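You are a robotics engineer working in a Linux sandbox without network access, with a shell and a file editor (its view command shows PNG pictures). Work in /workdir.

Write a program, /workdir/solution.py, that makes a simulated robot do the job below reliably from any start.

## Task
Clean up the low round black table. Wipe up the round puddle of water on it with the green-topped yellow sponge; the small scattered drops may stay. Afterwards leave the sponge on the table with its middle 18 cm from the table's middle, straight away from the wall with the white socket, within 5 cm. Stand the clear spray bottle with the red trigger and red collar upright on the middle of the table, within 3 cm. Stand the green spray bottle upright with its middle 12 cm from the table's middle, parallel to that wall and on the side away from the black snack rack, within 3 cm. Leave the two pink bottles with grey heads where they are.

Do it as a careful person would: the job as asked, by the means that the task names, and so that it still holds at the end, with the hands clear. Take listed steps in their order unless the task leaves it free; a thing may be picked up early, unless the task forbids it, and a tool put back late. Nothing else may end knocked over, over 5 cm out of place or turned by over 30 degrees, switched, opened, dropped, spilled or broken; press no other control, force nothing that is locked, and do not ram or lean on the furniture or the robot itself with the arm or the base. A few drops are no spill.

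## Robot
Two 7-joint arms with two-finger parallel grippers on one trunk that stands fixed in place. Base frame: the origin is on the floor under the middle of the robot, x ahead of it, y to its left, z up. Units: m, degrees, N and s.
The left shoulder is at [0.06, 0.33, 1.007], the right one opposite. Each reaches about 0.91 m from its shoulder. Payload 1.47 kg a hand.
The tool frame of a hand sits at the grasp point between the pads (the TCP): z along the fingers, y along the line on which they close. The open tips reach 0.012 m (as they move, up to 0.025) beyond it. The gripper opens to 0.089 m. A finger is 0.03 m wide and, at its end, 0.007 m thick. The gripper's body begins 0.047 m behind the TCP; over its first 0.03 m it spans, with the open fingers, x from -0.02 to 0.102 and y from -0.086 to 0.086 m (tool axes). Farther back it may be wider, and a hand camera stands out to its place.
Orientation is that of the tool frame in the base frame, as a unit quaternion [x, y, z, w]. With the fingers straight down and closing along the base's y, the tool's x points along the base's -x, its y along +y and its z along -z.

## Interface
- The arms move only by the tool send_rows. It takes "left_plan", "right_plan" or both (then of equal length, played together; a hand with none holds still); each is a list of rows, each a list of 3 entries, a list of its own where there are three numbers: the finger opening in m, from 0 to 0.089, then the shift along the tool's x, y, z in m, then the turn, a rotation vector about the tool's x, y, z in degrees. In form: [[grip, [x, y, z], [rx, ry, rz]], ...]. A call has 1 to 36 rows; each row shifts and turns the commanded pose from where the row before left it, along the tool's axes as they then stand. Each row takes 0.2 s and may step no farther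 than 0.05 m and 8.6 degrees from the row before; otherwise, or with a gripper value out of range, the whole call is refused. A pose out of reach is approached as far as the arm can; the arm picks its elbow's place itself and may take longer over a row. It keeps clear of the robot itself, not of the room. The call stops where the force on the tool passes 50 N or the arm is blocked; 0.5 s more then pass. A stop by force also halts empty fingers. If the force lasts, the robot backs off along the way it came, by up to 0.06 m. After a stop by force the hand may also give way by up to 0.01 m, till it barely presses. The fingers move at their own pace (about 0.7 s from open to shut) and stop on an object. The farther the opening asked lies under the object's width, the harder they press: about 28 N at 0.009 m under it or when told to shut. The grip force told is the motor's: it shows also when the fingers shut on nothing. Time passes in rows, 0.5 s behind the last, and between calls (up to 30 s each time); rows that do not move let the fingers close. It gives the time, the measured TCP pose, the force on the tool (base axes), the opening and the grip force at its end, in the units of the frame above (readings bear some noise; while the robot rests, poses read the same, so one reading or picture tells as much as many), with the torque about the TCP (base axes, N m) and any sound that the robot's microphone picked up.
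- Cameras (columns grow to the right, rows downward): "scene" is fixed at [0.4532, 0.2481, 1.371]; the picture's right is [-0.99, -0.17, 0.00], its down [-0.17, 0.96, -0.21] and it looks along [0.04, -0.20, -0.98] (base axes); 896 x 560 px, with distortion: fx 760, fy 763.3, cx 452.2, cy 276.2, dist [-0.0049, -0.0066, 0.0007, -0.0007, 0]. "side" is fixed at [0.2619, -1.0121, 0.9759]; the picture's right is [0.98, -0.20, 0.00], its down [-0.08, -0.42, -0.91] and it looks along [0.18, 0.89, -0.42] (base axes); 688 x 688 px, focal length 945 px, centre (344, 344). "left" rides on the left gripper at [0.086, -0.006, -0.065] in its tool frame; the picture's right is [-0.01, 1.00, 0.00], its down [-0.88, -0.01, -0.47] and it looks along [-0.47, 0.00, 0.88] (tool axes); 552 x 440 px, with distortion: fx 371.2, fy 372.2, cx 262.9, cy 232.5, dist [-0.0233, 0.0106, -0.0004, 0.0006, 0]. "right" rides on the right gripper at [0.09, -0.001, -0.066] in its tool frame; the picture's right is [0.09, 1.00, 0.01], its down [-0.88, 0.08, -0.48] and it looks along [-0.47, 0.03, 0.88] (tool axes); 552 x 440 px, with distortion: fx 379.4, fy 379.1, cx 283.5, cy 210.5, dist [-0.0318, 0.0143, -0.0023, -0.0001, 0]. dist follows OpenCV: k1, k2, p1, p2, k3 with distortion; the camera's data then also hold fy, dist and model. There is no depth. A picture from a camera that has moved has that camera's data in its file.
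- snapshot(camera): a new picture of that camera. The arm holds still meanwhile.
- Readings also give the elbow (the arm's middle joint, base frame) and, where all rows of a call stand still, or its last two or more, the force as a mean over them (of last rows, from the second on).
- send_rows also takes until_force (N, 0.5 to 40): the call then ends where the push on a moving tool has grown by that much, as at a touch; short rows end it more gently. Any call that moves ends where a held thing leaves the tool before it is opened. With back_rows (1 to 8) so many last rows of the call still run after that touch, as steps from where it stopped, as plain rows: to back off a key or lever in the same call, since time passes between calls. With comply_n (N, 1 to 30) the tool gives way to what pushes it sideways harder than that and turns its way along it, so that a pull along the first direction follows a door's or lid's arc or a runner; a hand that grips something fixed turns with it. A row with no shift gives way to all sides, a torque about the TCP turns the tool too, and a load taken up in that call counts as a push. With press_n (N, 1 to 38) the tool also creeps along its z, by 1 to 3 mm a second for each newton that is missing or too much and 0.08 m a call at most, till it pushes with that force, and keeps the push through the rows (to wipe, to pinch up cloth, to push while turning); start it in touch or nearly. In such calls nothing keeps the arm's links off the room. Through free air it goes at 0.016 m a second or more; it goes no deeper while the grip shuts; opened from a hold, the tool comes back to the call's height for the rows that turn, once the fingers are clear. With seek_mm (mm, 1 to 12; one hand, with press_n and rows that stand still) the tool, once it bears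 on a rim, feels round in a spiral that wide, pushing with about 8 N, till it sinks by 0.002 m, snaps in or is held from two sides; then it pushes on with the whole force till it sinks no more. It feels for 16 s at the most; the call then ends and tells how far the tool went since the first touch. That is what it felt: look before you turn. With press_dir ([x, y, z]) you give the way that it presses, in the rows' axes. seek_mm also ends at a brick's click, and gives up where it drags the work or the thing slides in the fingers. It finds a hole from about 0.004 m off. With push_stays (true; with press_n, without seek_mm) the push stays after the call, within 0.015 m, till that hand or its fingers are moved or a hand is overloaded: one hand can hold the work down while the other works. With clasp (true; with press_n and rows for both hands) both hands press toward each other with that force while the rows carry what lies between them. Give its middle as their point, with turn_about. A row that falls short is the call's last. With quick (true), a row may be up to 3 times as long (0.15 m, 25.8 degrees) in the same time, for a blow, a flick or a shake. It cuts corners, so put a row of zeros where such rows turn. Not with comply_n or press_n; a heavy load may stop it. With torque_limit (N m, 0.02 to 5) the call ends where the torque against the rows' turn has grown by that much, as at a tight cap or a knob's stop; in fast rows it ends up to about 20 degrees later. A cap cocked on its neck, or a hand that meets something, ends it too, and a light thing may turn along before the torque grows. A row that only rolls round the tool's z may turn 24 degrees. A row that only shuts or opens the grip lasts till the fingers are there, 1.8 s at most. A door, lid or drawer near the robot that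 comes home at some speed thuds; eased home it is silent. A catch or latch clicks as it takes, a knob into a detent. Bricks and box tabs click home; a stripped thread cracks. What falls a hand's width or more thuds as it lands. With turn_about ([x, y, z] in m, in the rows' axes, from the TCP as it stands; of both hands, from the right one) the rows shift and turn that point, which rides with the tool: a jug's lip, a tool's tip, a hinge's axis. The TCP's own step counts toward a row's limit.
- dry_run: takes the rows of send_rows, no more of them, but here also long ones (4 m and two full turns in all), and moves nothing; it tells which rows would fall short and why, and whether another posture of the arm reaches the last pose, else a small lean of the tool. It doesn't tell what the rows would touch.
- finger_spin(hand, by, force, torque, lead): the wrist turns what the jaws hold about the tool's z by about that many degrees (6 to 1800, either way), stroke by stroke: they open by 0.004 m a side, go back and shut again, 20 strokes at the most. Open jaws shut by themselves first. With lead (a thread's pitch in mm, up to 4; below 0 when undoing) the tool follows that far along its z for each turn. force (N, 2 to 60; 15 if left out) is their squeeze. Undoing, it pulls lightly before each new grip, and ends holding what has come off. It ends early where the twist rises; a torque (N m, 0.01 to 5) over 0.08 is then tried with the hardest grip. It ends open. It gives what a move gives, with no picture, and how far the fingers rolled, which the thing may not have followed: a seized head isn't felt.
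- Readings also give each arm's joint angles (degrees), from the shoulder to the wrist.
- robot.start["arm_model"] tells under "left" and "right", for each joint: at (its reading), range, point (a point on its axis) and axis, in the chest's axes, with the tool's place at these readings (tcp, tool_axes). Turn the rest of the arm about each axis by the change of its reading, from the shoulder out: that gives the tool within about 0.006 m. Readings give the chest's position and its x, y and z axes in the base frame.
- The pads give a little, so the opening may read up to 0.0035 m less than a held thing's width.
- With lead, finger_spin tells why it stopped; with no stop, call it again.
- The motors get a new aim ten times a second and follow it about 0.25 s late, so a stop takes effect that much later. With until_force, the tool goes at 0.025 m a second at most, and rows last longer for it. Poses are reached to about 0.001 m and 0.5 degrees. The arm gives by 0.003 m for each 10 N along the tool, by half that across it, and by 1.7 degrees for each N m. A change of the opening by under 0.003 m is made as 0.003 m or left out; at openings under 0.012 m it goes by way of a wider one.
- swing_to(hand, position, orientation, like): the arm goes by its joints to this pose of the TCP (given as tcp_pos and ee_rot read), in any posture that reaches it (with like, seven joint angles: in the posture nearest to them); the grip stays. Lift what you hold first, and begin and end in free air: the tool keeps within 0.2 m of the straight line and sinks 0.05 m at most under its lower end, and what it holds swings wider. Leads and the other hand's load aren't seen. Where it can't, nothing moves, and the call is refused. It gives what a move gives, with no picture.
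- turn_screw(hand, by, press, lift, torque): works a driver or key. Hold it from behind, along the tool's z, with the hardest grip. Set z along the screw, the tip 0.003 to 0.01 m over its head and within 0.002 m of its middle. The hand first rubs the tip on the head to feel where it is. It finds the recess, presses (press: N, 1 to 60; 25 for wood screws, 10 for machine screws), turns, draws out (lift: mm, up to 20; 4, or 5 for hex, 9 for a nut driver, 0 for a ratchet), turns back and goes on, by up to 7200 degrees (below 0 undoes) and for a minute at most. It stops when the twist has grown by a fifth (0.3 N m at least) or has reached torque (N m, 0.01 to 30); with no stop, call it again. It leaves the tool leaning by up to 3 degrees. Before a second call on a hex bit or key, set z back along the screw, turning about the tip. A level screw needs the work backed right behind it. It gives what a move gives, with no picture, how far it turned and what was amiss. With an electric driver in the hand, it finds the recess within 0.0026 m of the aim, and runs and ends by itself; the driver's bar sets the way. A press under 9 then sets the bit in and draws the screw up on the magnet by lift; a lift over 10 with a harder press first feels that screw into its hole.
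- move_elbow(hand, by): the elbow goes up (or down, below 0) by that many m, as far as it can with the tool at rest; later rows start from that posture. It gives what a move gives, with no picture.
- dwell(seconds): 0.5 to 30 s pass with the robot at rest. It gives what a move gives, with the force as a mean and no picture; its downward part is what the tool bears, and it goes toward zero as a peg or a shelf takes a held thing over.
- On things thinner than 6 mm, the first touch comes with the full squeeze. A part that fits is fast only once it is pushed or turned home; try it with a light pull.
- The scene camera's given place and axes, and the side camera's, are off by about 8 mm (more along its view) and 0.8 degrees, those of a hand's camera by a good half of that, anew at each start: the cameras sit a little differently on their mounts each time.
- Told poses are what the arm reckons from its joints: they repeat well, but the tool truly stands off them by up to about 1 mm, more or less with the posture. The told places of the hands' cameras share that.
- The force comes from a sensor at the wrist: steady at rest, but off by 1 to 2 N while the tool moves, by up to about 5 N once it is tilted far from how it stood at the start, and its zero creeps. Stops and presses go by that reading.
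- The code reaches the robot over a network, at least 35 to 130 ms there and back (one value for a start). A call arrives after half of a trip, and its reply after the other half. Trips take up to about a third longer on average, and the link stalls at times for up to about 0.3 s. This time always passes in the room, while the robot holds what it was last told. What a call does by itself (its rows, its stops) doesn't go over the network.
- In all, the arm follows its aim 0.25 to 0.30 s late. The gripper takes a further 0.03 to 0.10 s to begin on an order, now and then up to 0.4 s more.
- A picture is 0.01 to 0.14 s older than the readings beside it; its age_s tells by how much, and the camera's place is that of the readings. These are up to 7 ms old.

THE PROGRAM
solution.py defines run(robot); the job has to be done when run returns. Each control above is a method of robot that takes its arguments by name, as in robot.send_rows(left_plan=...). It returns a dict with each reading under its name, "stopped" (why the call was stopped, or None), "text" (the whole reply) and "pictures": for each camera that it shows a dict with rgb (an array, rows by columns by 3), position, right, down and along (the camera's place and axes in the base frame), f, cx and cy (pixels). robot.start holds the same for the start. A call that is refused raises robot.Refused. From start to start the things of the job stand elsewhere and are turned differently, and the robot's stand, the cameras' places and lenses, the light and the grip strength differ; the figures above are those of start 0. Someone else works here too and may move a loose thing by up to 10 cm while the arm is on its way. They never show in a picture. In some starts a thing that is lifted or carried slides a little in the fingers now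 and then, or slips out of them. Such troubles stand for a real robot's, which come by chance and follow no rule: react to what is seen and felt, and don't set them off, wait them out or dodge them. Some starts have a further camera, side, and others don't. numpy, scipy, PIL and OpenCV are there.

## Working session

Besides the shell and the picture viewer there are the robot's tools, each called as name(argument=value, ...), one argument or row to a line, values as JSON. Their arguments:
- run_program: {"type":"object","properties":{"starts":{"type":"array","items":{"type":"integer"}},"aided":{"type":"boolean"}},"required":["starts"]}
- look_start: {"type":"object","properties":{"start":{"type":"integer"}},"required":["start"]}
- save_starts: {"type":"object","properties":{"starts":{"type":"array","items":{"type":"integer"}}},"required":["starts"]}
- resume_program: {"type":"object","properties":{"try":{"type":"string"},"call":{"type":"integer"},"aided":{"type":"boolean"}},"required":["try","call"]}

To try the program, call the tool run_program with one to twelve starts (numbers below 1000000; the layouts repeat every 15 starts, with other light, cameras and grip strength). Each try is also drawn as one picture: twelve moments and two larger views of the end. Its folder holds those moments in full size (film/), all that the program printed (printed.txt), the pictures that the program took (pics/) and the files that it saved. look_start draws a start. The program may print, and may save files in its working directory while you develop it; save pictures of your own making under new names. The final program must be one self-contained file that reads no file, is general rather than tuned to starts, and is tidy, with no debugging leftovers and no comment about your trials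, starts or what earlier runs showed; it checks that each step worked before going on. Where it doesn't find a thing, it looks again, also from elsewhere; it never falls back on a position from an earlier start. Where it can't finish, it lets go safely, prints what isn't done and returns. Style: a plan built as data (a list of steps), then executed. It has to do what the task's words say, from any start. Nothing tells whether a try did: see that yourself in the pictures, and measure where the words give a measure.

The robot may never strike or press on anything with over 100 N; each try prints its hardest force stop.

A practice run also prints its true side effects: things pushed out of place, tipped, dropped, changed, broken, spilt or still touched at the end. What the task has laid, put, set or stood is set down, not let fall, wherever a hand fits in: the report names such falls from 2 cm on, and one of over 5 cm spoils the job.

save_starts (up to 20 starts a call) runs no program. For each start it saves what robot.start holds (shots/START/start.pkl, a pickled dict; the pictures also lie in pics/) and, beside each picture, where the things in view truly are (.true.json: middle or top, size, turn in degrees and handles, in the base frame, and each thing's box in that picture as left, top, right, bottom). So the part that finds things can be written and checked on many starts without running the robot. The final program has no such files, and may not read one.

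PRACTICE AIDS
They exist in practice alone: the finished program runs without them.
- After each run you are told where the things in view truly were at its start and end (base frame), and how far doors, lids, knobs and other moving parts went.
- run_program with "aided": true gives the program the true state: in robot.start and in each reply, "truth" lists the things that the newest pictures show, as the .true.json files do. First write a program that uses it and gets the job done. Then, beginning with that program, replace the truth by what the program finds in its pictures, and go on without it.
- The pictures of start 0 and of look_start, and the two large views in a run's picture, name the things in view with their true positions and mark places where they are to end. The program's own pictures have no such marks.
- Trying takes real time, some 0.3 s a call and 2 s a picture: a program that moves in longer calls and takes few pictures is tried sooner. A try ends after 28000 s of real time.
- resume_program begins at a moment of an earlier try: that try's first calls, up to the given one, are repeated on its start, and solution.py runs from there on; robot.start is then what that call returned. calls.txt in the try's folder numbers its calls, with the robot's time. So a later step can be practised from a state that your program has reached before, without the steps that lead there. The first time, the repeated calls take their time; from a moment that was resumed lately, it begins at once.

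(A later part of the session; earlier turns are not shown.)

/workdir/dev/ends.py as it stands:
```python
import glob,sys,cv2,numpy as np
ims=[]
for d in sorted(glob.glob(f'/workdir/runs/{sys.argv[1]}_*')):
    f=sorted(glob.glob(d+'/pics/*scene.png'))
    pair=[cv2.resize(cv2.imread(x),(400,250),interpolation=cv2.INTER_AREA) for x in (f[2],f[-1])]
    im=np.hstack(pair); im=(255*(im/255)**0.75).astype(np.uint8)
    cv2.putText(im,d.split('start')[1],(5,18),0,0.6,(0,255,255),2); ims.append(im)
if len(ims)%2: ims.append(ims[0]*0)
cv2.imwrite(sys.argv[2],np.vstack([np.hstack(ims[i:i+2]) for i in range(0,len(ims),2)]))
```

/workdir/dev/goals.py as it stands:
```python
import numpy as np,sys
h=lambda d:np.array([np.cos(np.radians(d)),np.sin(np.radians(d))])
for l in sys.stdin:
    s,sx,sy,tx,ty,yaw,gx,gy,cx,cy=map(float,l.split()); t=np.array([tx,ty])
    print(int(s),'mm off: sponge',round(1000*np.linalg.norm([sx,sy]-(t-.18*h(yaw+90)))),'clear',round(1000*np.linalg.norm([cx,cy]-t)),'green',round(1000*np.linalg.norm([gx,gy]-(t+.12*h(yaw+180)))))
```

run_program(
  starts=[800004,811112,822216,833320,844410,855526,866628,877732,888838,899945,910049,921128],
)

```text
start 800004: the program ran to its end; ended at 262 s after 150 calls; force stops 0; side effects: none; picture: runs/018_start800004/film.png
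truly, at the start (base frame, m): sponge middle [0.424, -0.164, 0.309]; round table top [0.514, 0.083, 0.292], turned -50.0 degrees; green spray bottle middle [0.26, 0.092, 0.363], turned -56.0 degrees; clear spray bottle middle [0.583, -0.142, 0.362], turned -51.0 degrees; pink-collared spray head middle [0.618, 0.301, 0.391], turned -50.0 degrees; pink bottle's nozzle middle [0.716, 0.183, 0.469], turned to 90.0 degrees (shut 0.0, open 90.0); pink bottle's nozzle middle [0.588, 0.337, 0.469], turned to 90.0 degrees (shut 0.0, open 90.0); trigger middle [0.722, 0.175, 0.438], turned to -0.0 degrees (shut 0.0, open 20.0); trigger middle [0.595, 0.329, 0.438], turned to -0.0 degrees (shut 0.0, open 20.0); red-collared spray head middle [0.577, -0.135, 0.391], turned -51.0 degrees; pink-collared spray head middle [0.746, 0.147, 0.391], turned -50.0 degrees; clear bottle's nozzle middle [0.548, -0.099, 0.469], turned to 90.0 degrees (shut 0.0, open 90.0); trigger middle [0.554, -0.106, 0.438], turned to -0.0 degrees (shut 0.0, open 20.0); pink spray bottle middle [0.624, 0.294, 0.362], turned -50.0 degrees; pink spray bottle middle [0.751, 0.14, 0.362], turned -50.0 degrees; hooded spray head middle [0.256, 0.098, 0.396], turned -56.0 degrees
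truly, at the end (base frame, m): sponge middle [0.374, -0.035, 0.309]; round table top [0.514, 0.083, 0.292], turned -50.0 degrees; green spray bottle middle [0.436, 0.173, 0.363], turned -56.0 degrees; clear spray bottle middle [0.513, 0.078, 0.362], turned -96.0 degrees; green bottle's nozzle middle [0.402, 0.223, 0.476], turned to 90.0 degrees (shut 0.0, open 90.0); pink bottle's nozzle middle [0.588, 0.337, 0.469], turned to 90.0 degrees (shut 0.0, open 90.0); trigger middle [0.408, 0.215, 0.441], turned to -0.0 degrees (shut 0.0, open 20.0)
truly, parts that move: pink bottle's nozzle turns from 0 (shut) to 90 (open) degrees: 90 at the start, 90 to 90 on the way, 90 at the end; pink bottle's nozzle turns from 0 (shut) to 90 (open) degrees: 90 at the start, 90 to 90 on the way, 90 at the end; trigger turns from 0 (shut) to 20 (open) degrees: -0 at the start, -0 to -0 on the way, -0 at the end; trigger turns from 0 (shut) to 20 (open) degrees: -0 at the start, -0 to -0 on the way, -0 at the end; clear bottle's nozzle turns from 0 (shut) to 90 (open) degrees: 90 at the start, 90 to 90 on the way, 90 at the end; trigger turns from 0 (shut) to 20 (open) degrees: -0 at the start, -0 to -0 on the way, -0 at the end; trigger turns from 0 (shut) to 20 (open) degrees: -0 at the start, -0 to -0 on the way, -0 at the end; pink bottle's nozzle turns from 0 (shut) to 90 (open) degrees: 90 at the start, 90 to 90 on the way, 90 at the end
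Done: wipe up the puddle with the sponge.
Done: leave the sponge 18 cm from the middle, away from the wall.
Done: stand the clear spray bottle on the middle.
Done: stand the green spray bottle 12 cm from the middle, away from the rack.

start 811112: the program ran to its end; ended at 215 s after 121 calls; force stops 0; side effects: none; picture: runs/018_start811112/film.png
truly, at the start (base frame, m): sponge middle [0.514, -0.109, 0.311]; round table top [0.563, 0.169, 0.294], turned -45.0 degrees; green spray bottle middle [0.298, 0.156, 0.365], turned -46.0 degrees; clear spray bottle middle [0.646, -0.07, 0.364], turned -42.0 degrees; hooded spray head middle [0.293, 0.162, 0.398], turned -46.0 degrees; green bottle's nozzle middle [0.256, 0.199, 0.477], turned to 90.0 degrees (shut 0.0, open 90.0); trigger middle [0.263, 0.192, 0.443], turned to -0.0 degrees (shut 0.0, open 20.0); red-collared spray head middle [0.64, -0.065, 0.392], turned -42.0 degrees; clear bottle's nozzle middle [0.606, -0.033, 0.471], turned to 90.0 degrees (shut 0.0, open 90.0); trigger middle [0.613, -0.04, 0.439], turned to -0.0 degrees (shut 0.0, open 20.0); pink bottle's nozzle middle [0.611, 0.43, 0.471], turned to 90.0 degrees (shut 0.0, open 90.0); pink-collared spray head middle [0.645, 0.397, 0.392], turned -45.0 degrees; trigger middle [0.618, 0.423, 0.439], turned to -0.0 degrees (shut 0.0, open 20.0); pink spray bottle middle [0.651, 0.391, 0.364], turned -45.0 degrees; pink bottle's nozzle middle [0.754, 0.289, 0.471], turned to 90.0 degrees (shut 0.0, open 90.0); trigger middle [0.761, 0.282, 0.439], turned to -0.0 degrees (shut 0.0, open 20.0)
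truly, at the end (base frame, m): sponge middle [0.438, 0.039, 0.311]; round table top [0.563, 0.169, 0.294], turned -45.0 degrees; green spray bottle middle [0.477, 0.248, 0.365], turned -46.0 degrees; clear spray bottle middle [0.561, 0.168, 0.364], turned 28.0 degrees; green bottle's nozzle middle [0.435, 0.291, 0.477], turned to 90.0 degrees (shut 0.0, open 90.0); trigger middle [0.442, 0.284, 0.443], turned to -0.0 degrees (shut 0.0, open 20.0)
truly, parts that move: green bottle's nozzle turns from 0 (shut) to 90 (open) degrees: 90 at the start, 90 to 90 on the way, 90 at the end; trigger turns from 0 (shut) to 20 (open) degrees: -0 at the start, -0 to -0 on the way, -0 at the end; clear bottle's nozzle turns from 0 (shut) to 90 (open) degrees: 90 at the start, 90 to 90 on the way, 90 at the end; trigger turns from 0 (shut) to 20 (open) degrees: -0 at the start, -0 to -0 on the way, -0 at the end; pink bottle's nozzle turns from 0 (shut) to 90 (open) degrees: 90 at the start, 90 to 90 on the way, 90 at the end; trigger turns from 0 (shut) to 20 (open) degrees: -0 at the start, -0 to -0 on the way, -0 at the end; pink bottle's nozzle turns from 0 (shut) to 90 (open) degrees: 90 at the start, 90 to 90 on the way, 90 at the end; trigger turns from 0 (shut) to 20 (open) degrees: -0 at the start, -0 to -0 on the way, -0 at the end
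Done: wipe up the puddle with the sponge.
Done: leave the sponge 18 cm from the middle, away from the wall.
Done: stand the clear spray bottle on the middle.
Done: stand the green spray bottle 12 cm from the middle, away from the rack.

start 822216: the program ran to its end; ended at 264 s after 213 calls; force stops 0; side effects: none; picture: runs/018_start822216/film.png
truly, at the start (base frame, m): sponge middle [0.294, -0.484, 0.321]; round table top [0.497, -0.319, 0.305], turned -84.0 degrees; green spray bottle middle [0.297, -0.146, 0.376], turned -89.0 degrees; clear spray bottle middle [0.423, -0.565, 0.374], turned -86.0 degrees; green bottle's nozzle middle [0.296, -0.086, 0.488], turned to 90.0 degrees (shut 0.0, open 90.0); trigger middle [0.296, -0.096, 0.453], turned to -0.0 degrees (shut 0.0, open 20.0); hooded spray head middle [0.297, -0.139, 0.408], turned -89.0 degrees; pink bottle's nozzle middle [0.701, -0.149, 0.482], turned to 90.0 degrees (shut 0.0, open 90.0); trigger middle [0.702, -0.159, 0.45], turned to -0.0 degrees (shut 0.0, open 20.0); pink-collared spray head middle [0.705, -0.196, 0.403], turned -84.0 degrees; pink spray bottle middle [0.706, -0.204, 0.374], turned -84.0 degrees; red-collared spray head middle [0.423, -0.557, 0.403], turned -86.0 degrees; pink bottle's nozzle middle [0.721, -0.348, 0.482], turned to 90.0 degrees (shut 0.0, open 90.0); clear bottle's nozzle middle [0.419, -0.51, 0.482], turned to 90.0 degrees (shut 0.0, open 90.0); trigger middle [0.722, -0.358, 0.45], turned to -0.0 degrees (shut 0.0, open 20.0); trigger middle [0.42, -0.519, 0.45], turned to -0.0 degrees (shut 0.0, open 20.0)
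truly, at the end (base frame, m): sponge middle [0.317, -0.341, 0.321]; round table top [0.497, -0.319, 0.305], turned -84.0 degrees; green spray bottle middle [0.481, -0.2, 0.376], turned -88.0 degrees; clear spray bottle middle [0.494, -0.318, 0.374], turned -130.0 degrees
truly, parts that move: green bottle's nozzle turns from 0 (shut) to 90 (open) degrees: 90 at the start, 90 to 90 on the way, 90 at the end; trigger turns from 0 (shut) to 20 (open) degrees: -0 at the start, -0 to -0 on the way, -0 at the end; pink bottle's nozzle turns from 0 (shut) to 90 (open) degrees: 90 at the start, 90 to 90 on the way, 90 at the end; trigger turns from 0 (shut) to 20 (open) degrees: -0 at the start, -0 to -0 on the way, -0 at the end; pink bottle's nozzle turns from 0 (shut) to 90 (open) degrees: 90 at the start, 90 to 90 on the way, 90 at the end; clear bottle's nozzle turns from 0 (shut) to 90 (open) degrees: 90 at the start, 90 to 90 on the way, 90 at the end; trigger turns from 0 (shut) to 20 (open) degrees: -0 at the start, -0 to -0 on the way, -0 at the end; trigger turns from 0 (shut) to 20 (open) degrees: -0 at the start, -0 to -0 on the way, -0 at the end
Done: wipe up the puddle with the sponge.
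Done: leave the sponge 18 cm from the middle, away from the wall.
Done: stand the clear spray bottle on the middle.
Done: stand the green spray bottle 12 cm from the middle, away from the rack.

start 833320: the program ran to its end; ended at 215 s after 139 calls; force stops 0; side effects: none; picture: runs/018_start833320/film.png
truly, at the start (base frame, m): sponge middle [0.323, -0.442, 0.313]; round table top [0.524, -0.261, 0.297], turned -83.0 degrees; green spray bottle middle [0.317, -0.115, 0.368], turned -82.0 degrees; clear spray bottle middle [0.464, -0.499, 0.366], turned -88.0 degrees; clear bottle's nozzle middle [0.462, -0.444, 0.474], turned to 90.0 degrees (shut 0.0, open 90.0); trigger middle [0.463, -0.453, 0.442], turned to -0.0 degrees (shut 0.0, open 20.0); red-collared spray head middle [0.464, -0.491, 0.395], turned -88.0 degrees; green bottle's nozzle middle [0.309, -0.055, 0.48], turned to 90.0 degrees (shut 0.0, open 90.0); hooded spray head middle [0.316, -0.107, 0.4], turned -82.0 degrees; pink bottle's nozzle middle [0.723, -0.086, 0.474], turned to 90.0 degrees (shut 0.0, open 90.0); trigger middle [0.31, -0.065, 0.445], turned to -0.0 degrees (shut 0.0, open 20.0); trigger middle [0.724, -0.096, 0.442], turned to -0.0 degrees (shut 0.0, open 20.0); pink-collared spray head middle [0.729, -0.133, 0.395], turned -83.0 degrees; pink spray bottle middle [0.73, -0.141, 0.366], turned -83.0 degrees; pink bottle's nozzle middle [0.748, -0.285, 0.474], turned to 90.0 degrees (shut 0.0, open 90.0); trigger middle [0.749, -0.294, 0.442], turned to -0.0 degrees (shut 0.0, open 20.0)
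truly, at the end (base frame, m): sponge middle [0.343, -0.282, 0.313]; round table top [0.524, -0.261, 0.297], turned -83.0 degrees; green spray bottle middle [0.507, -0.144, 0.368], turned -82.0 degrees; clear spray bottle middle [0.525, -0.262, 0.366], turned -134.0 degrees
truly, parts that move: clear bottle's nozzle turns from 0 (shut) to 90 (open) degrees: 90 at the start, 90 to 90 on the way, 90 at the end; trigger turns from 0 (shut) to 20 (open) degrees: -0 at the start, -0 to -0 on the way, -0 at the end; green bottle's nozzle turns from 0 (shut) to 90 (open) degrees: 90 at the start, 90 to 90 on the way, 90 at the end; pink bottle's nozzle turns from 0 (shut) to 90 (open) degrees: 90 at the start, 90 to 90 on the way, 90 at the end; trigger turns from 0 (shut) to 20 (open) degrees: -0 at the start, -0 to -0 on the way, -0 at the end; trigger turns from 0 (shut) to 20 (open) degrees: -0 at the start, -0 to -0 on the way, -0 at the end; pink bottle's nozzle turns from 0 (shut) to 90 (open) degrees: 90 at the start, 90 to 90 on the way, 90 at the end; trigger turns from 0 (shut) to 20 (open) degrees: -0 at the start, -0 to -0 on the way, -0 at the end
Done: wipe up the puddle with the sponge.
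Done: leave the sponge 18 cm from the middle, away from the wall.
Done: stand the clear spray bottle on the middle.
Done: stand the green spray bottle 12 cm from the middle, away from the rack.

start 844410: the program ran to its end; ended at 220 s after 128 calls; force stops 0; side effects: none; picture: runs/018_start844410/film.png
truly, at the start (base frame, m): sponge middle [0.487, -0.095, 0.316]; round table top [0.563, 0.161, 0.3], turned -48.0 degrees; green spray bottle middle [0.31, 0.171, 0.371], turned -48.0 degrees; clear spray bottle middle [0.629, -0.07, 0.369], turned -53.0 degrees; clear bottle's nozzle middle [0.595, -0.026, 0.476], turned to 90.0 degrees (shut 0.0, open 90.0); pink bottle's nozzle middle [0.626, 0.418, 0.476], turned to 90.0 degrees (shut 0.0, open 90.0); red-collared spray head middle [0.624, -0.063, 0.398], turned -53.0 degrees; trigger middle [0.601, -0.034, 0.445], turned to -0.0 degrees (shut 0.0, open 20.0); trigger middle [0.633, 0.411, 0.445], turned to -0.0 degrees (shut 0.0, open 20.0); pink-collared spray head middle [0.658, 0.383, 0.398], turned -48.0 degrees; hooded spray head middle [0.305, 0.177, 0.403], turned -48.0 degrees; green bottle's nozzle middle [0.27, 0.216, 0.483], turned to 90.0 degrees (shut 0.0, open 90.0); trigger middle [0.276, 0.209, 0.448], turned to -0.0 degrees (shut 0.0, open 20.0); pink spray bottle middle [0.663, 0.377, 0.369], turned -48.0 degrees; pink bottle's nozzle middle [0.761, 0.27, 0.476], turned to 90.0 degrees (shut 0.0, open 90.0); trigger middle [0.767, 0.262, 0.445], turned to -0.0 degrees (shut 0.0, open 20.0)
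truly, at the end (base frame, m): sponge middle [0.429, 0.038, 0.316]; round table top [0.563, 0.161, 0.3], turned -48.0 degrees; green spray bottle middle [0.481, 0.248, 0.371], turned -48.0 degrees; clear spray bottle middle [0.562, 0.16, 0.369], turned 47.0 degrees; green bottle's nozzle middle [0.441, 0.292, 0.483], turned to 90.0 degrees (shut 0.0, open 90.0)
truly, parts that move: clear bottle's nozzle turns from 0 (shut) to 90 (open) degrees: 90 at the start, 90 to 90 on the way, 90 at the end; pink bottle's nozzle turns from 0 (shut) to 90 (open) degrees: 90 at the start, 90 to 90 on the way, 90 at the end; trigger turns from 0 (shut) to 20 (open) degrees: -0 at the start, -0 to -0 on the way, -0 at the end; trigger turns from 0 (shut) to 20 (open) degrees: -0 at the start, -0 to -0 on the way, -0 at the end; green bottle's nozzle turns from 0 (shut) to 90 (open) degrees: 90 at the start, 90 to 90 on the way, 90 at the end; trigger turns from 0 (shut) to 20 (open) degrees: -0 at the start, -0 to -0 on the way, -0 at the end; pink bottle's nozzle turns from 0 (shut) to 90 (open) degrees: 90 at the start, 90 to 90 on the way, 90 at the end; trigger turns from 0 (shut) to 20 (open) degrees: -0 at the start, -0 to -0 on the way, -0 at the end
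Done: wipe up the puddle with the sponge.
Done: leave the sponge 18 cm from the middle, away from the wall.
Done: stand the clear spray bottle on the middle.
Done: stand the green spray bottle 12 cm from the middle, away from the rack.

start 855526: the program ran to its end; ended at 199 s after 119 calls; force stops 0; side effects: none; picture: runs/018_start855526/film.png
truly, at the start (base frame, m): sponge middle [0.527, -0.204, 0.308]; round table top [0.566, 0.062, 0.291], turned -38.0 degrees; green spray bottle middle [0.305, 0.032, 0.362], turned -43.0 degrees; clear spray bottle middle [0.691, -0.166, 0.361], turned -39.0 degrees; pink bottle's nozzle middle [0.585, 0.326, 0.468], turned to 90.0 degrees (shut 0.0, open 90.0); pink-collared spray head middle [0.622, 0.297, 0.389], turned -38.0 degrees; trigger middle [0.593, 0.32, 0.436], turned to -0.0 degrees (shut 0.0, open 20.0); clear bottle's nozzle middle [0.649, -0.131, 0.468], turned to 90.0 degrees (shut 0.0, open 90.0); trigger middle [0.656, -0.137, 0.436], turned to -0.0 degrees (shut 0.0, open 20.0); pink bottle's nozzle middle [0.742, 0.202, 0.468], turned to 90.0 degrees (shut 0.0, open 90.0); red-collared spray head middle [0.685, -0.16, 0.389], turned -39.0 degrees; trigger middle [0.75, 0.196, 0.436], turned to -0.0 degrees (shut 0.0, open 20.0); pink spray bottle middle [0.628, 0.292, 0.361], turned -38.0 degrees; hooded spray head middle [0.3, 0.037, 0.395], turned -43.0 degrees; pink-collared spray head middle [0.779, 0.173, 0.389], turned -38.0 degrees; green bottle's nozzle middle [0.261, 0.072, 0.474], turned to 90.0 degrees (shut 0.0, open 90.0)
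truly, at the end (base frame, m): sponge middle [0.449, -0.08, 0.308]; round table top [0.566, 0.062, 0.291], turned -38.0 degrees; green spray bottle middle [0.471, 0.137, 0.362], turned -43.0 degrees; clear spray bottle middle [0.572, 0.058, 0.361], turned 6.0 degrees; pink bottle's nozzle middle [0.585, 0.326, 0.468], turned to 90.0 degrees (shut 0.0, open 90.0); trigger middle [0.593, 0.32, 0.436], turned to -0.0 degrees (shut 0.0, open 20.0); green bottle's nozzle middle [0.427, 0.178, 0.474], turned to 90.0 degrees (shut 0.0, open 90.0); pink-collared spray head middle [0.622, 0.297, 0.389], turned -38.0 degrees; trigger middle [0.434, 0.171, 0.44], turned to -0.0 degrees (shut 0.0, open 20.0)
truly, parts that move: pink bottle's nozzle turns from 0 (shut) to 90 (open) degrees: 90 at the start, 90 to 90 on the way, 90 at the end; trigger turns from 0 (shut) to 20 (open) degrees: -0 at the start, -0 to -0 on the way, -0 at the end; clear bottle's nozzle turns from 0 (shut) to 90 (open) degrees: 90 at the start, 90 to 90 on the way, 90 at the end; trigger turns from 0 (shut) to 20 (open) degrees: -0 at the start, -0 to -0 on the way, -0 at the end; pink bottle's nozzle turns from 0 (shut) to 90 (open) degrees: 90 at the start, 90 to 90 on the way, 90 at the end; trigger turns from 0 (shut) to 20 (open) degrees: -0 at the start, -0 to -0 on the way, -0 at the end; green bottle's nozzle turns from 0 (shut) to 90 (open) degrees: 90 at the start, 90 to 90 on the way, 90 at the end; trigger turns from 0 (shut) to 20 (open) degrees: -0 at the start, -0 to -0 on the way, -0 at the end
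Done: wipe up the puddle with the sponge.
Done: leave the sponge 18 cm from the middle, away from the wall.
Done: stand the clear spray bottle on the middle.
Done: stand the green spray bottle 12 cm from the middle, away from the rack.

start 866628: the program ran to its end; ended at 209 s after 119 calls; force stops 0; side effects: none; picture: runs/018_start866628/film.png
truly, at the start (base frame, m): sponge middle [0.487, -0.117, 0.309]; round table top [0.541, 0.138, 0.293], turned -45.0 degrees; green spray bottle middle [0.29, 0.136, 0.364], turned -48.0 degrees; clear spray bottle middle [0.633, -0.087, 0.362], turned -41.0 degrees; pink bottle's nozzle middle [0.593, 0.398, 0.469], turned to 90.0 degrees (shut 0.0, open 90.0); pink-collared spray head middle [0.626, 0.365, 0.391], turned -45.0 degrees; trigger middle [0.599, 0.391, 0.438], turned to -0.0 degrees (shut 0.0, open 20.0); clear bottle's nozzle middle [0.591, -0.051, 0.469], turned to 90.0 degrees (shut 0.0, open 90.0); red-collared spray head middle [0.626, -0.082, 0.391], turned -41.0 degrees; trigger middle [0.598, -0.057, 0.438], turned to -0.0 degrees (shut 0.0, open 20.0); pink bottle's nozzle middle [0.733, 0.256, 0.469], turned to 90.0 degrees (shut 0.0, open 90.0); pink spray bottle middle [0.631, 0.359, 0.362], turned -45.0 degrees; trigger middle [0.74, 0.249, 0.438], turned to -0.0 degrees (shut 0.0, open 20.0); pink-collared spray head middle [0.766, 0.223, 0.391], turned -45.0 degrees; hooded spray head middle [0.286, 0.142, 0.396], turned -48.0 degrees; green bottle's nozzle middle [0.251, 0.181, 0.476], turned to 90.0 degrees (shut 0.0, open 90.0)
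truly, at the end (base frame, m): sponge middle [0.416, 0.006, 0.309]; round table top [0.541, 0.138, 0.293], turned -45.0 degrees; green spray bottle middle [0.454, 0.219, 0.364], turned -47.0 degrees; clear spray bottle middle [0.539, 0.137, 0.362], turned 29.0 degrees; green bottle's nozzle middle [0.413, 0.263, 0.476], turned to 90.0 degrees (shut 0.0, open 90.0)
truly, parts that move: pink bottle's nozzle turns from 0 (shut) to 90 (open) degrees: 90 at the start, 90 to 90 on the way, 90 at the end; trigger turns from 0 (shut) to 20 (open) degrees: -0 at the start, -0 to -0 on the way, -0 at the end; clear bottle's nozzle turns from 0 (shut) to 90 (open) degrees: 90 at the start, 90 to 90 on the way, 90 at the end; trigger turns from 0 (shut) to 20 (open) degrees: -0 at the start, -0 to -0 on the way, -0 at the end; pink bottle's nozzle turns from 0 (shut) to 90 (open) degrees: 90 at the start, 90 to 90 on the way, 90 at the end; trigger turns from 0 (shut) to 20 (open) degrees: -0 at the start, -0 to -0 on the way, -0 at the end; green bottle's nozzle turns from 0 (shut) to 90 (open) degrees: 90 at the start, 90 to 90 on the way, 90 at the end; trigger turns from 0 (shut) to 20 (open) degrees: -0 at the start, -0 to -0 on the way, -0 at the end
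Done: wipe up the puddle with the sponge.
Done: leave the sponge 18 cm from the middle, away from the wall.
Done: stand the clear spray bottle on the middle.
Done: stand the green spray bottle 12 cm from the middle, away from the rack.

start 877732: the program ran to its end; ended at 242 s after 140 calls; force stops 0; side effects: none; picture: runs/018_start877732/film.png
truly, at the start (base frame, m): sponge middle [0.407, -0.155, 0.313]; round table top [0.619, 0.018, 0.297], turned -84.0 degrees; green spray bottle middle [0.422, 0.191, 0.368], turned -80.0 degrees; clear spray bottle middle [0.54, -0.222, 0.367], turned -84.0 degrees; red-collared spray head middle [0.539, -0.214, 0.395], turned -84.0 degrees; hooded spray head middle [0.421, 0.199, 0.401], turned -80.0 degrees; green bottle's nozzle middle [0.412, 0.25, 0.48], turned to 90.0 degrees (shut 0.0, open 90.0); clear bottle's nozzle middle [0.534, -0.167, 0.474], turned to 90.0 degrees (shut 0.0, open 90.0); trigger middle [0.414, 0.241, 0.446], turned to -0.0 degrees (shut 0.0, open 20.0); trigger middle [0.535, -0.177, 0.442], turned to -0.0 degrees (shut 0.0, open 20.0); pink-collared spray head middle [0.847, -0.059, 0.395], turned -84.0 degrees; pink bottle's nozzle middle [0.843, -0.012, 0.474], turned to 90.0 degrees (shut 0.0, open 90.0); trigger middle [0.843, -0.022, 0.442], turned to -0.0 degrees (shut 0.0, open 20.0); pink spray bottle middle [0.848, -0.067, 0.367], turned -84.0 degrees; pink bottle's nozzle middle [0.823, 0.187, 0.474], turned to 90.0 degrees (shut 0.0, open 90.0); trigger middle [0.824, 0.178, 0.442], turned to -0.0 degrees (shut 0.0, open 20.0)
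truly, at the end (base frame, m): sponge middle [0.438, 0.0, 0.313]; round table top [0.619, 0.018, 0.297], turned -84.0 degrees; green spray bottle middle [0.605, 0.138, 0.368], turned -80.0 degrees; clear spray bottle middle [0.615, 0.018, 0.367], turned -129.0 degrees; green bottle's nozzle middle [0.594, 0.197, 0.48], turned to 90.0 degrees (shut 0.0, open 90.0); trigger middle [0.596, 0.187, 0.446], turned to -0.0 degrees (shut 0.0, open 20.0)
truly, parts that move: green bottle's nozzle turns from 0 (shut) to 90 (open) degrees: 90 at the start, 90 to 90 on the way, 90 at the end; clear bottle's nozzle turns from 0 (shut) to 90 (open) degrees: 90 at the start, 90 to 90 on the way, 90 at the end; trigger turns from 0 (shut) to 20 (open) degrees: -0 at the start, -0 to -0 on the way, -0 at the end; trigger turns from 0 (shut) to 20 (open) degrees: -0 at the start, -0 to -0 on the way, -0 at the end; pink bottle's nozzle turns from 0 (shut) to 90 (open) degrees: 90 at the start, 90 to 90 on the way, 90 at the end; trigger turns from 0 (shut) to 20 (open) degrees: -0 at the start, -0 to -0 on the way, -0 at the end; pink bottle's nozzle turns from 0 (shut) to 90 (open) degrees: 90 at the start, 90 to 90 on the way, 90 at the end; trigger turns from 0 (shut) to 20 (open) degrees: -0 at the start, -0 to -0 on the way, -0 at the end
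Setback in 'stand the clear spray bottle on the middle': the right arm did not get there: stopped in row 7 (right hand): the held thing left the tool; the commanded pose is now the measured one.
Letting go: the clear spray bottle is not between the fingers.
Done: wipe up the puddle with the sponge.
Done: leave the sponge 18 cm from the middle, away from the wall.
Done: stand the clear spray bottle on the middle.
Done: stand the green spray bottle 12 cm from the middle, away from the rack.

start 888838: the program ran to its end; ended at 204 s after 120 calls; force stops 0; side effects: none; picture: runs/018_start888838/film.png
truly, at the start (base frame, m): sponge middle [0.503, -0.15, 0.321]; round table top [0.57, 0.104, 0.305], turned -46.0 degrees; green spray bottle middle [0.299, 0.104, 0.376], turned -41.0 degrees; clear spray bottle middle [0.659, -0.139, 0.374], turned -48.0 degrees; pink bottle's nozzle middle [0.624, 0.364, 0.482], turned to 90.0 degrees (shut 0.0, open 90.0); pink-collared spray head middle [0.657, 0.33, 0.403], turned -46.0 degrees; trigger middle [0.631, 0.357, 0.45], turned to -0.0 degrees (shut 0.0, open 20.0); clear bottle's nozzle middle [0.622, -0.098, 0.482], turned to 90.0 degrees (shut 0.0, open 90.0); red-collared spray head middle [0.654, -0.133, 0.403], turned -48.0 degrees; trigger middle [0.629, -0.105, 0.45], turned to -0.0 degrees (shut 0.0, open 20.0); pink bottle's nozzle middle [0.764, 0.22, 0.482], turned to 90.0 degrees (shut 0.0, open 90.0); hooded spray head middle [0.294, 0.109, 0.409], turned -41.0 degrees; pink spray bottle middle [0.663, 0.324, 0.374], turned -46.0 degrees; trigger middle [0.77, 0.213, 0.45], turned to -0.0 degrees (shut 0.0, open 20.0); green bottle's nozzle middle [0.254, 0.143, 0.488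], turned to 90.0 degrees (shut 0.0, open 90.0); trigger middle [0.261, 0.137, 0.454], turned to -0.0 degrees (shut 0.0, open 20.0)
truly, at the end (base frame, m): sponge middle [0.44, -0.024, 0.321]; round table top [0.57, 0.104, 0.305], turned -46.0 degrees; green spray bottle middle [0.485, 0.185, 0.376], turned -41.0 degrees; clear spray bottle middle [0.577, 0.101, 0.374], turned 22.0 degrees; green bottle's nozzle middle [0.439, 0.224, 0.488], turned to 90.0 degrees (shut 0.0, open 90.0); pink bottle's nozzle middle [0.624, 0.364, 0.482], turned to 90.0 degrees (shut 0.0, open 90.0)
truly, parts that move: pink bottle's nozzle turns from 0 (shut) to 90 (open) degrees: 90 at the start, 90 to 90 on the way, 90 at the end; trigger turns from 0 (shut) to 20 (open) degrees: -0 at the start, -0 to -0 on the way, -0 at the end; clear bottle's nozzle turns from 0 (shut) to 90 (open) degrees: 90 at the start, 90 to 90 on the way, 90 at the end; trigger turns from 0 (shut) to 20 (open) degrees: -0 at the start, -0 to -0 on the way, -0 at the end; pink bottle's nozzle turns from 0 (shut) to 90 (open) degrees: 90 at the start, 90 to 90 on the way, 90 at the end; trigger turns from 0 (shut) to 20 (open) degrees: -0 at the start, -0 to -0 on the way, -0 at the end; green bottle's nozzle turns from 0 (shut) to 90 (open) degrees: 90 at the start, 90 to 90 on the way, 90 at the end; trigger turns from 0 (shut) to 20 (open) degrees: -0 at the start, -0 to -0 on the way, -0 at the end
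Done: wipe up the puddle with the sponge.
Done: leave the sponge 18 cm from the middle, away from the wall.
Done: stand the clear spray bottle on the middle.
Done: stand the green spray bottle 12 cm from the middle, away from the rack.

start 899945: the program ran to its end; ended at 206 s after 118 calls; force stops 0; side effects: none; picture: runs/018_start899945/film.png
truly, at the start (base frame, m): sponge middle [0.505, -0.167, 0.317]; round table top [0.592, 0.099, 0.3], turned -48.0 degrees; green spray bottle middle [0.328, 0.113, 0.371], turned -48.0 degrees; clear spray bottle middle [0.669, -0.147, 0.37], turned -43.0 degrees; clear bottle's nozzle middle [0.629, -0.11, 0.477], turned to 90.0 degrees (shut 0.0, open 90.0); red-collared spray head middle [0.663, -0.141, 0.398], turned -43.0 degrees; trigger middle [0.636, -0.116, 0.446], turned to -0.0 degrees (shut 0.0, open 20.0); pink bottle's nozzle middle [0.655, 0.357, 0.477], turned to 90.0 degrees (shut 0.0, open 90.0); pink-collared spray head middle [0.686, 0.322, 0.398], turned -48.0 degrees; trigger middle [0.661, 0.35, 0.446], turned to -0.0 degrees (shut 0.0, open 20.0); hooded spray head middle [0.323, 0.119, 0.404], turned -48.0 degrees; green bottle's nozzle middle [0.288, 0.158, 0.484], turned to 90.0 degrees (shut 0.0, open 90.0); pink bottle's nozzle middle [0.789, 0.208, 0.477], turned to 90.0 degrees (shut 0.0, open 90.0); trigger middle [0.795, 0.201, 0.446], turned to -0.0 degrees (shut 0.0, open 20.0); pink spray bottle middle [0.692, 0.316, 0.37], turned -48.0 degrees; pink-collared spray head middle [0.82, 0.173, 0.398], turned -48.0 degrees
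truly, at the end (base frame, m): sponge middle [0.45, -0.018, 0.317]; round table top [0.592, 0.099, 0.3], turned -48.0 degrees; green spray bottle middle [0.511, 0.19, 0.371], turned -46.0 degrees; clear spray bottle middle [0.589, 0.1, 0.37], turned 27.0 degrees; green bottle's nozzle middle [0.47, 0.233, 0.484], turned to 90.0 degrees (shut 0.0, open 90.0)
truly, parts that move: clear bottle's nozzle turns from 0 (shut) to 90 (open) degrees: 90 at the start, 90 to 90 on the way, 90 at the end; trigger turns from 0 (shut) to 20 (open) degrees: -0 at the start, -0 to -0 on the way, -0 at the end; pink bottle's nozzle turns from 0 (shut) to 90 (open) degrees: 90 at the start, 90 to 90 on the way, 90 at the end; trigger turns from 0 (shut) to 20 (open) degrees: -0 at the start, -0 to -0 on the way, -0 at the end; green bottle's nozzle turns from 0 (shut) to 90 (open) degrees: 90 at the start, 90 to 90 on the way, 90 at the end; pink bottle's nozzle turns from 0 (shut) to 90 (open) degrees: 90 at the start, 90 to 90 on the way, 90 at the end; trigger turns from 0 (shut) to 20 (open) degrees: -0 at the start, -0 to -0 on the way, -0 at the end; trigger turns from 0 (shut) to 20 (open) degrees: -0 at the start, -0 to -0 on the way, -0 at the end
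Done: wipe up the puddle with the sponge.
Done: leave the sponge 18 cm from the middle, away from the wall.
Done: stand the clear spray bottle on the middle.
Done: stand the green spray bottle 12 cm from the middle, away from the rack.

start 910049: the program ran to its end; ended at 262 s after 146 calls; force stops 0; side effects: none; picture: runs/018_start910049/film.png
truly, at the start (base frame, m): sponge middle [0.492, -0.137, 0.312]; round table top [0.555, 0.127, 0.295], turned -44.0 degrees; green spray bottle middle [0.293, 0.121, 0.366], turned -49.0 degrees; clear spray bottle middle [0.64, -0.106, 0.365], turned -44.0 degrees; pink-collared spray head middle [0.634, 0.355, 0.393], turned -44.0 degrees; pink bottle's nozzle middle [0.6, 0.388, 0.472], turned to 90.0 degrees (shut 0.0, open 90.0); pink bottle's nozzle middle [0.744, 0.249, 0.472], turned to 90.0 degrees (shut 0.0, open 90.0); clear bottle's nozzle middle [0.6, -0.067, 0.472], turned to 90.0 degrees (shut 0.0, open 90.0); trigger middle [0.607, 0.381, 0.44], turned to -0.0 degrees (shut 0.0, open 20.0); red-collared spray head middle [0.634, -0.1, 0.393], turned -44.0 degrees; trigger middle [0.751, 0.242, 0.44], turned to -0.0 degrees (shut 0.0, open 20.0); trigger middle [0.607, -0.074, 0.44], turned to -0.0 degrees (shut 0.0, open 20.0); pink-collared spray head middle [0.778, 0.216, 0.393], turned -44.0 degrees; pink spray bottle middle [0.639, 0.35, 0.365], turned -44.0 degrees; pink spray bottle middle [0.783, 0.211, 0.365], turned -44.0 degrees; hooded spray head middle [0.288, 0.127, 0.399], turned -49.0 degrees
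truly, at the end (base frame, m): sponge middle [0.432, -0.006, 0.312]; round table top [0.555, 0.127, 0.295], turned -44.0 degrees; green spray bottle middle [0.466, 0.208, 0.366], turned -49.0 degrees; clear spray bottle middle [0.555, 0.127, 0.365], turned 25.0 degrees; green bottle's nozzle middle [0.427, 0.253, 0.478], turned to 90.0 degrees (shut 0.0, open 90.0); pink bottle's nozzle middle [0.6, 0.388, 0.472], turned to 90.0 degrees (shut 0.0, open 90.0); trigger middle [0.433, 0.246, 0.444], turned to -0.0 degrees (shut 0.0, open 20.0); trigger middle [0.607, 0.381, 0.44], turned to -0.0 degrees (shut 0.0, open 20.0)
truly, parts that move: pink bottle's nozzle turns from 0 (shut) to 90 (open) degrees: 90 at the start, 90 to 90 on the way, 90 at the end; pink bottle's nozzle turns from 0 (shut) to 90 (open) degrees: 90 at the start, 90 to 90 on the way, 90 at the end; clear bottle's nozzle turns from 0 (shut) to 90 (open) degrees: 90 at the start, 90 to 90 on the way, 90 at the end; trigger turns from 0 (shut) to 20 (open) degrees: -0 at the start, -0 to -0 on the way, -0 at the end; trigger turns from 0 (shut) to 20 (open) degrees: -0 at the start, -0 to -0 on the way, -0 at the end; trigger turns from 0 (shut) to 20 (open) degrees: -0 at the start, -0 to -0 on the way, -0 at the end; green bottle's nozzle turns from 0 (shut) to 90 (open) degrees: 90 at the start, 90 to 90 on the way, 90 at the end; pink bottle's nozzle turns from 0 (shut) to 90 (open) degrees: 90 at the start, 90 to 90 on the way, 90 at the end
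Done: wipe up the puddle with the sponge.
Done: leave the sponge 18 cm from the middle, away from the wall.
Done: stand the clear spray bottle on the middle.
Done: stand the green spray bottle 12 cm from the middle, away from the rack.

start 921128: the program ran to its end; ended at 219 s after 119 calls; force stops 0; side effects: none; picture: runs/018_start921128/film.png
truly, at the start (base frame, m): sponge middle [0.503, -0.174, 0.311]; round table top [0.549, 0.089, 0.295], turned -44.0 degrees; green spray bottle middle [0.29, 0.074, 0.366], turned -42.0 degrees; clear spray bottle middle [0.653, -0.135, 0.364], turned -42.0 degrees; red-collared spray head middle [0.647, -0.13, 0.393], turned -42.0 degrees; clear bottle's nozzle middle [0.612, -0.098, 0.471], turned to 90.0 degrees (shut 0.0, open 90.0); pink bottle's nozzle middle [0.593, 0.35, 0.471], turned to 90.0 degrees (shut 0.0, open 90.0); trigger middle [0.619, -0.105, 0.44], turned to -0.0 degrees (shut 0.0, open 20.0); pink-collared spray head middle [0.627, 0.318, 0.393], turned -44.0 degrees; trigger middle [0.6, 0.344, 0.44], turned to -0.0 degrees (shut 0.0, open 20.0); hooded spray head middle [0.285, 0.079, 0.398], turned -42.0 degrees; green bottle's nozzle middle [0.246, 0.115, 0.478], turned to 90.0 degrees (shut 0.0, open 90.0); trigger middle [0.253, 0.108, 0.443], turned to -0.0 degrees (shut 0.0, open 20.0); pink bottle's nozzle middle [0.738, 0.212, 0.471], turned to 90.0 degrees (shut 0.0, open 90.0); pink spray bottle middle [0.633, 0.312, 0.364], turned -44.0 degrees; trigger middle [0.745, 0.205, 0.44], turned to -0.0 degrees (shut 0.0, open 20.0)
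truly, at the end (base frame, m): sponge middle [0.427, -0.046, 0.311]; round table top [0.549, 0.089, 0.295], turned -44.0 degrees; green spray bottle middle [0.46, 0.168, 0.366], turned -43.0 degrees; clear spray bottle middle [0.549, 0.086, 0.364], turned 3.0 degrees; pink bottle's nozzle middle [0.593, 0.35, 0.471], turned to 90.0 degrees (shut 0.0, open 90.0); green bottle's nozzle middle [0.416, 0.209, 0.478], turned to 90.0 degrees (shut 0.0, open 90.0); trigger middle [0.6, 0.344, 0.44], turned to -0.0 degrees (shut 0.0, open 20.0)
truly, parts that move: clear bottle's nozzle turns from 0 (shut) to 90 (open) degrees: 90 at the start, 90 to 90 on the way, 90 at the end; pink bottle's nozzle turns from 0 (shut) to 90 (open) degrees: 90 at the start, 90 to 90 on the way, 90 at the end; trigger turns from 0 (shut) to 20 (open) degrees: -0 at the start, -0 to -0 on the way, -0 at the end; trigger turns from 0 (shut) to 20 (open) degrees: -0 at the start, -0 to -0 on the way, -0 at the end; green bottle's nozzle turns from 0 (shut) to 90 (open) degrees: 90 at the start, 90 to 90 on the way, 90 at the end; trigger turns from 0 (shut) to 20 (open) degrees: -0 at the start, -0 to -0 on the way, -0 at the end; pink bottle's nozzle turns from 0 (shut) to 90 (open) degrees: 90 at the start, 90 to 90 on the way, 90 at the end; trigger turns from 0 (shut) to 20 (open) degrees: -0 at the start, -0 to -0 on the way, -0 at the end
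Done: wipe up the puddle with the sponge.
Done: leave the sponge 18 cm from the middle, away from the wall.
Done: stand the clear spray bottle on the middle.
Done: stand the green spray bottle 12 cm from the middle, away from the rack.
```

```bash
cd /workdir/dev && python3 goals.py <<'EOF'
800004 .374 -.035 .514 .083 -50 .436 .173 .513 .078
811112 .438 .039 .563 .169 -45 .477 .248 .561 .168
822216 .317 -.341 .497 -.319 -84 .481 -.2 .494 -.318
833320 .343 -.282 .524 -.261 -83 .507 -.144 .525 -.262
844410 .429 .038 .563 .161 -48 .481 .248 .562 .16
855526 .449 -.08 .566 .062 -38 .471 .137 .572 .058
866628 .416 .006 .541 .138 -45 .454 .219 .539 .137
877732 .438 0 .619 .018 -84 .605 .138 .615 .018
888838 .44 -.024 .57 .104 -46 .485 .185 .577 .101
899945 .45 -.018 .592 .099 -48 .511 .19 .589 .1
910049 .432 -.006 .555 .127 -44 .466 .208 .555 .127
921128 .427 -.046 .549 .089 -44 .46 .168 .549 .086
EOF
python3 ends.py 018 ends18.png; cmp ../solution.py final_v3.py && cmp ../solution.py ../runs/018_start921128/solution.py && echo same; grep -n '#' ../solution.py | cut -c1-130
```

```text
800004 mm off: sponge 3 clear 5 green 2
811112 mm off: sponge 4 clear 2 green 6
822216 mm off: sponge 3 clear 3 green 3
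833320 mm off: sponge 3 clear 1 green 3
844410 mm off: sponge 3 clear 1 green 3
855526 mm off: sponge 6 clear 7 green 1
866628 mm off: sponge 5 clear 2 green 4
877732 mm off: sponge 2 clear 4 green 2
888838 mm off: sponge 3 clear 8 green 6
899945 mm off: sponge 9 clear 3 green 2
910049 mm off: sponge 4 clear 0 green 4
921128 mm off: sponge 6 clear 3 green 5
same
22:TABLE_RADIUS = 0.35  # nominal; the rim is measured
23:SCORE = COST = itemgetter(0)  # sort key of rated options
30:# ------------------------------------------------------------------------------------ geometry
83:# ------------------------------------------------------------------------- what things look like
184:    foot: np.ndarray  # its point on the floor nearest to the table's middle
185:    facing: float  # the bearing from the table to the wall
191:# -------------------------------------------------------------------------------------- pictures
301:# ------------------------------------------------------------------------- the table and the room
487:# ----------------------------------------------------------------------- the things on the table
489:NUDGES = np.diag([0.006, 0.006, 8, 0.02])  # steps of a fit: along, across, turn, growth
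614:    contrast: float  # how much lighter than the table it looks
696:# ------------------------------------------------------------------------------------- the robot
708:        [(-0.02, -half - 0.042, -0.11), (0.02, half + 0.042, -0.04)],  # finger links
709:        [(-0.04, -0.055, -0.2), (0.04, 0.055, -0.06)],  # body
710:        [(-0.065, -0.025, -0.14), (0.09, 0.025, -0.07)],  # brackets
711:        [(0.07, -0.025, -0.095), (0.112, 0.025, -0.047)],  # camera
712:        [(-0.11, -0.11, -0.3), (0.11, 0.11, -0.198)],  # wrist
725:WRIST_HEIGHT, WRIST_OFFSET = 0.247, 0.076  # the wrist's place behind and beside the TCP
726:ARM_SPAN = 0.634  # from shoulder to wrist, stretched
760:        self.yaw = bearing(self.axes[:, 1]) - 90  # counts whole turns too
876:# ---------------------------------------------------------------------- knowing what stands where
878:TRAVEL_HEIGHT = 0.30  # of an empty hand above the table, well over the bottles
890:        self.wet = None  # what is left of the puddle's area
1009:        earlier = self.things()  # a thing may have been moved since the hands' pictures
1060:# ------------------------------------------------------------------------------ handling things
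1062:CARRY_HEIGHT = 0.04  # of a carried thing's foot above the table
1104:        self.reserved = {}  # by kind: the spot where it is to end
1105:        self.failed = Counter()  # grasps, by arm, kind and lean
1348:# -------------------------------------------------------------------------------------- the plan
1350:ATTEMPTS = 10  # at one step
1358:    press: float  # N
```

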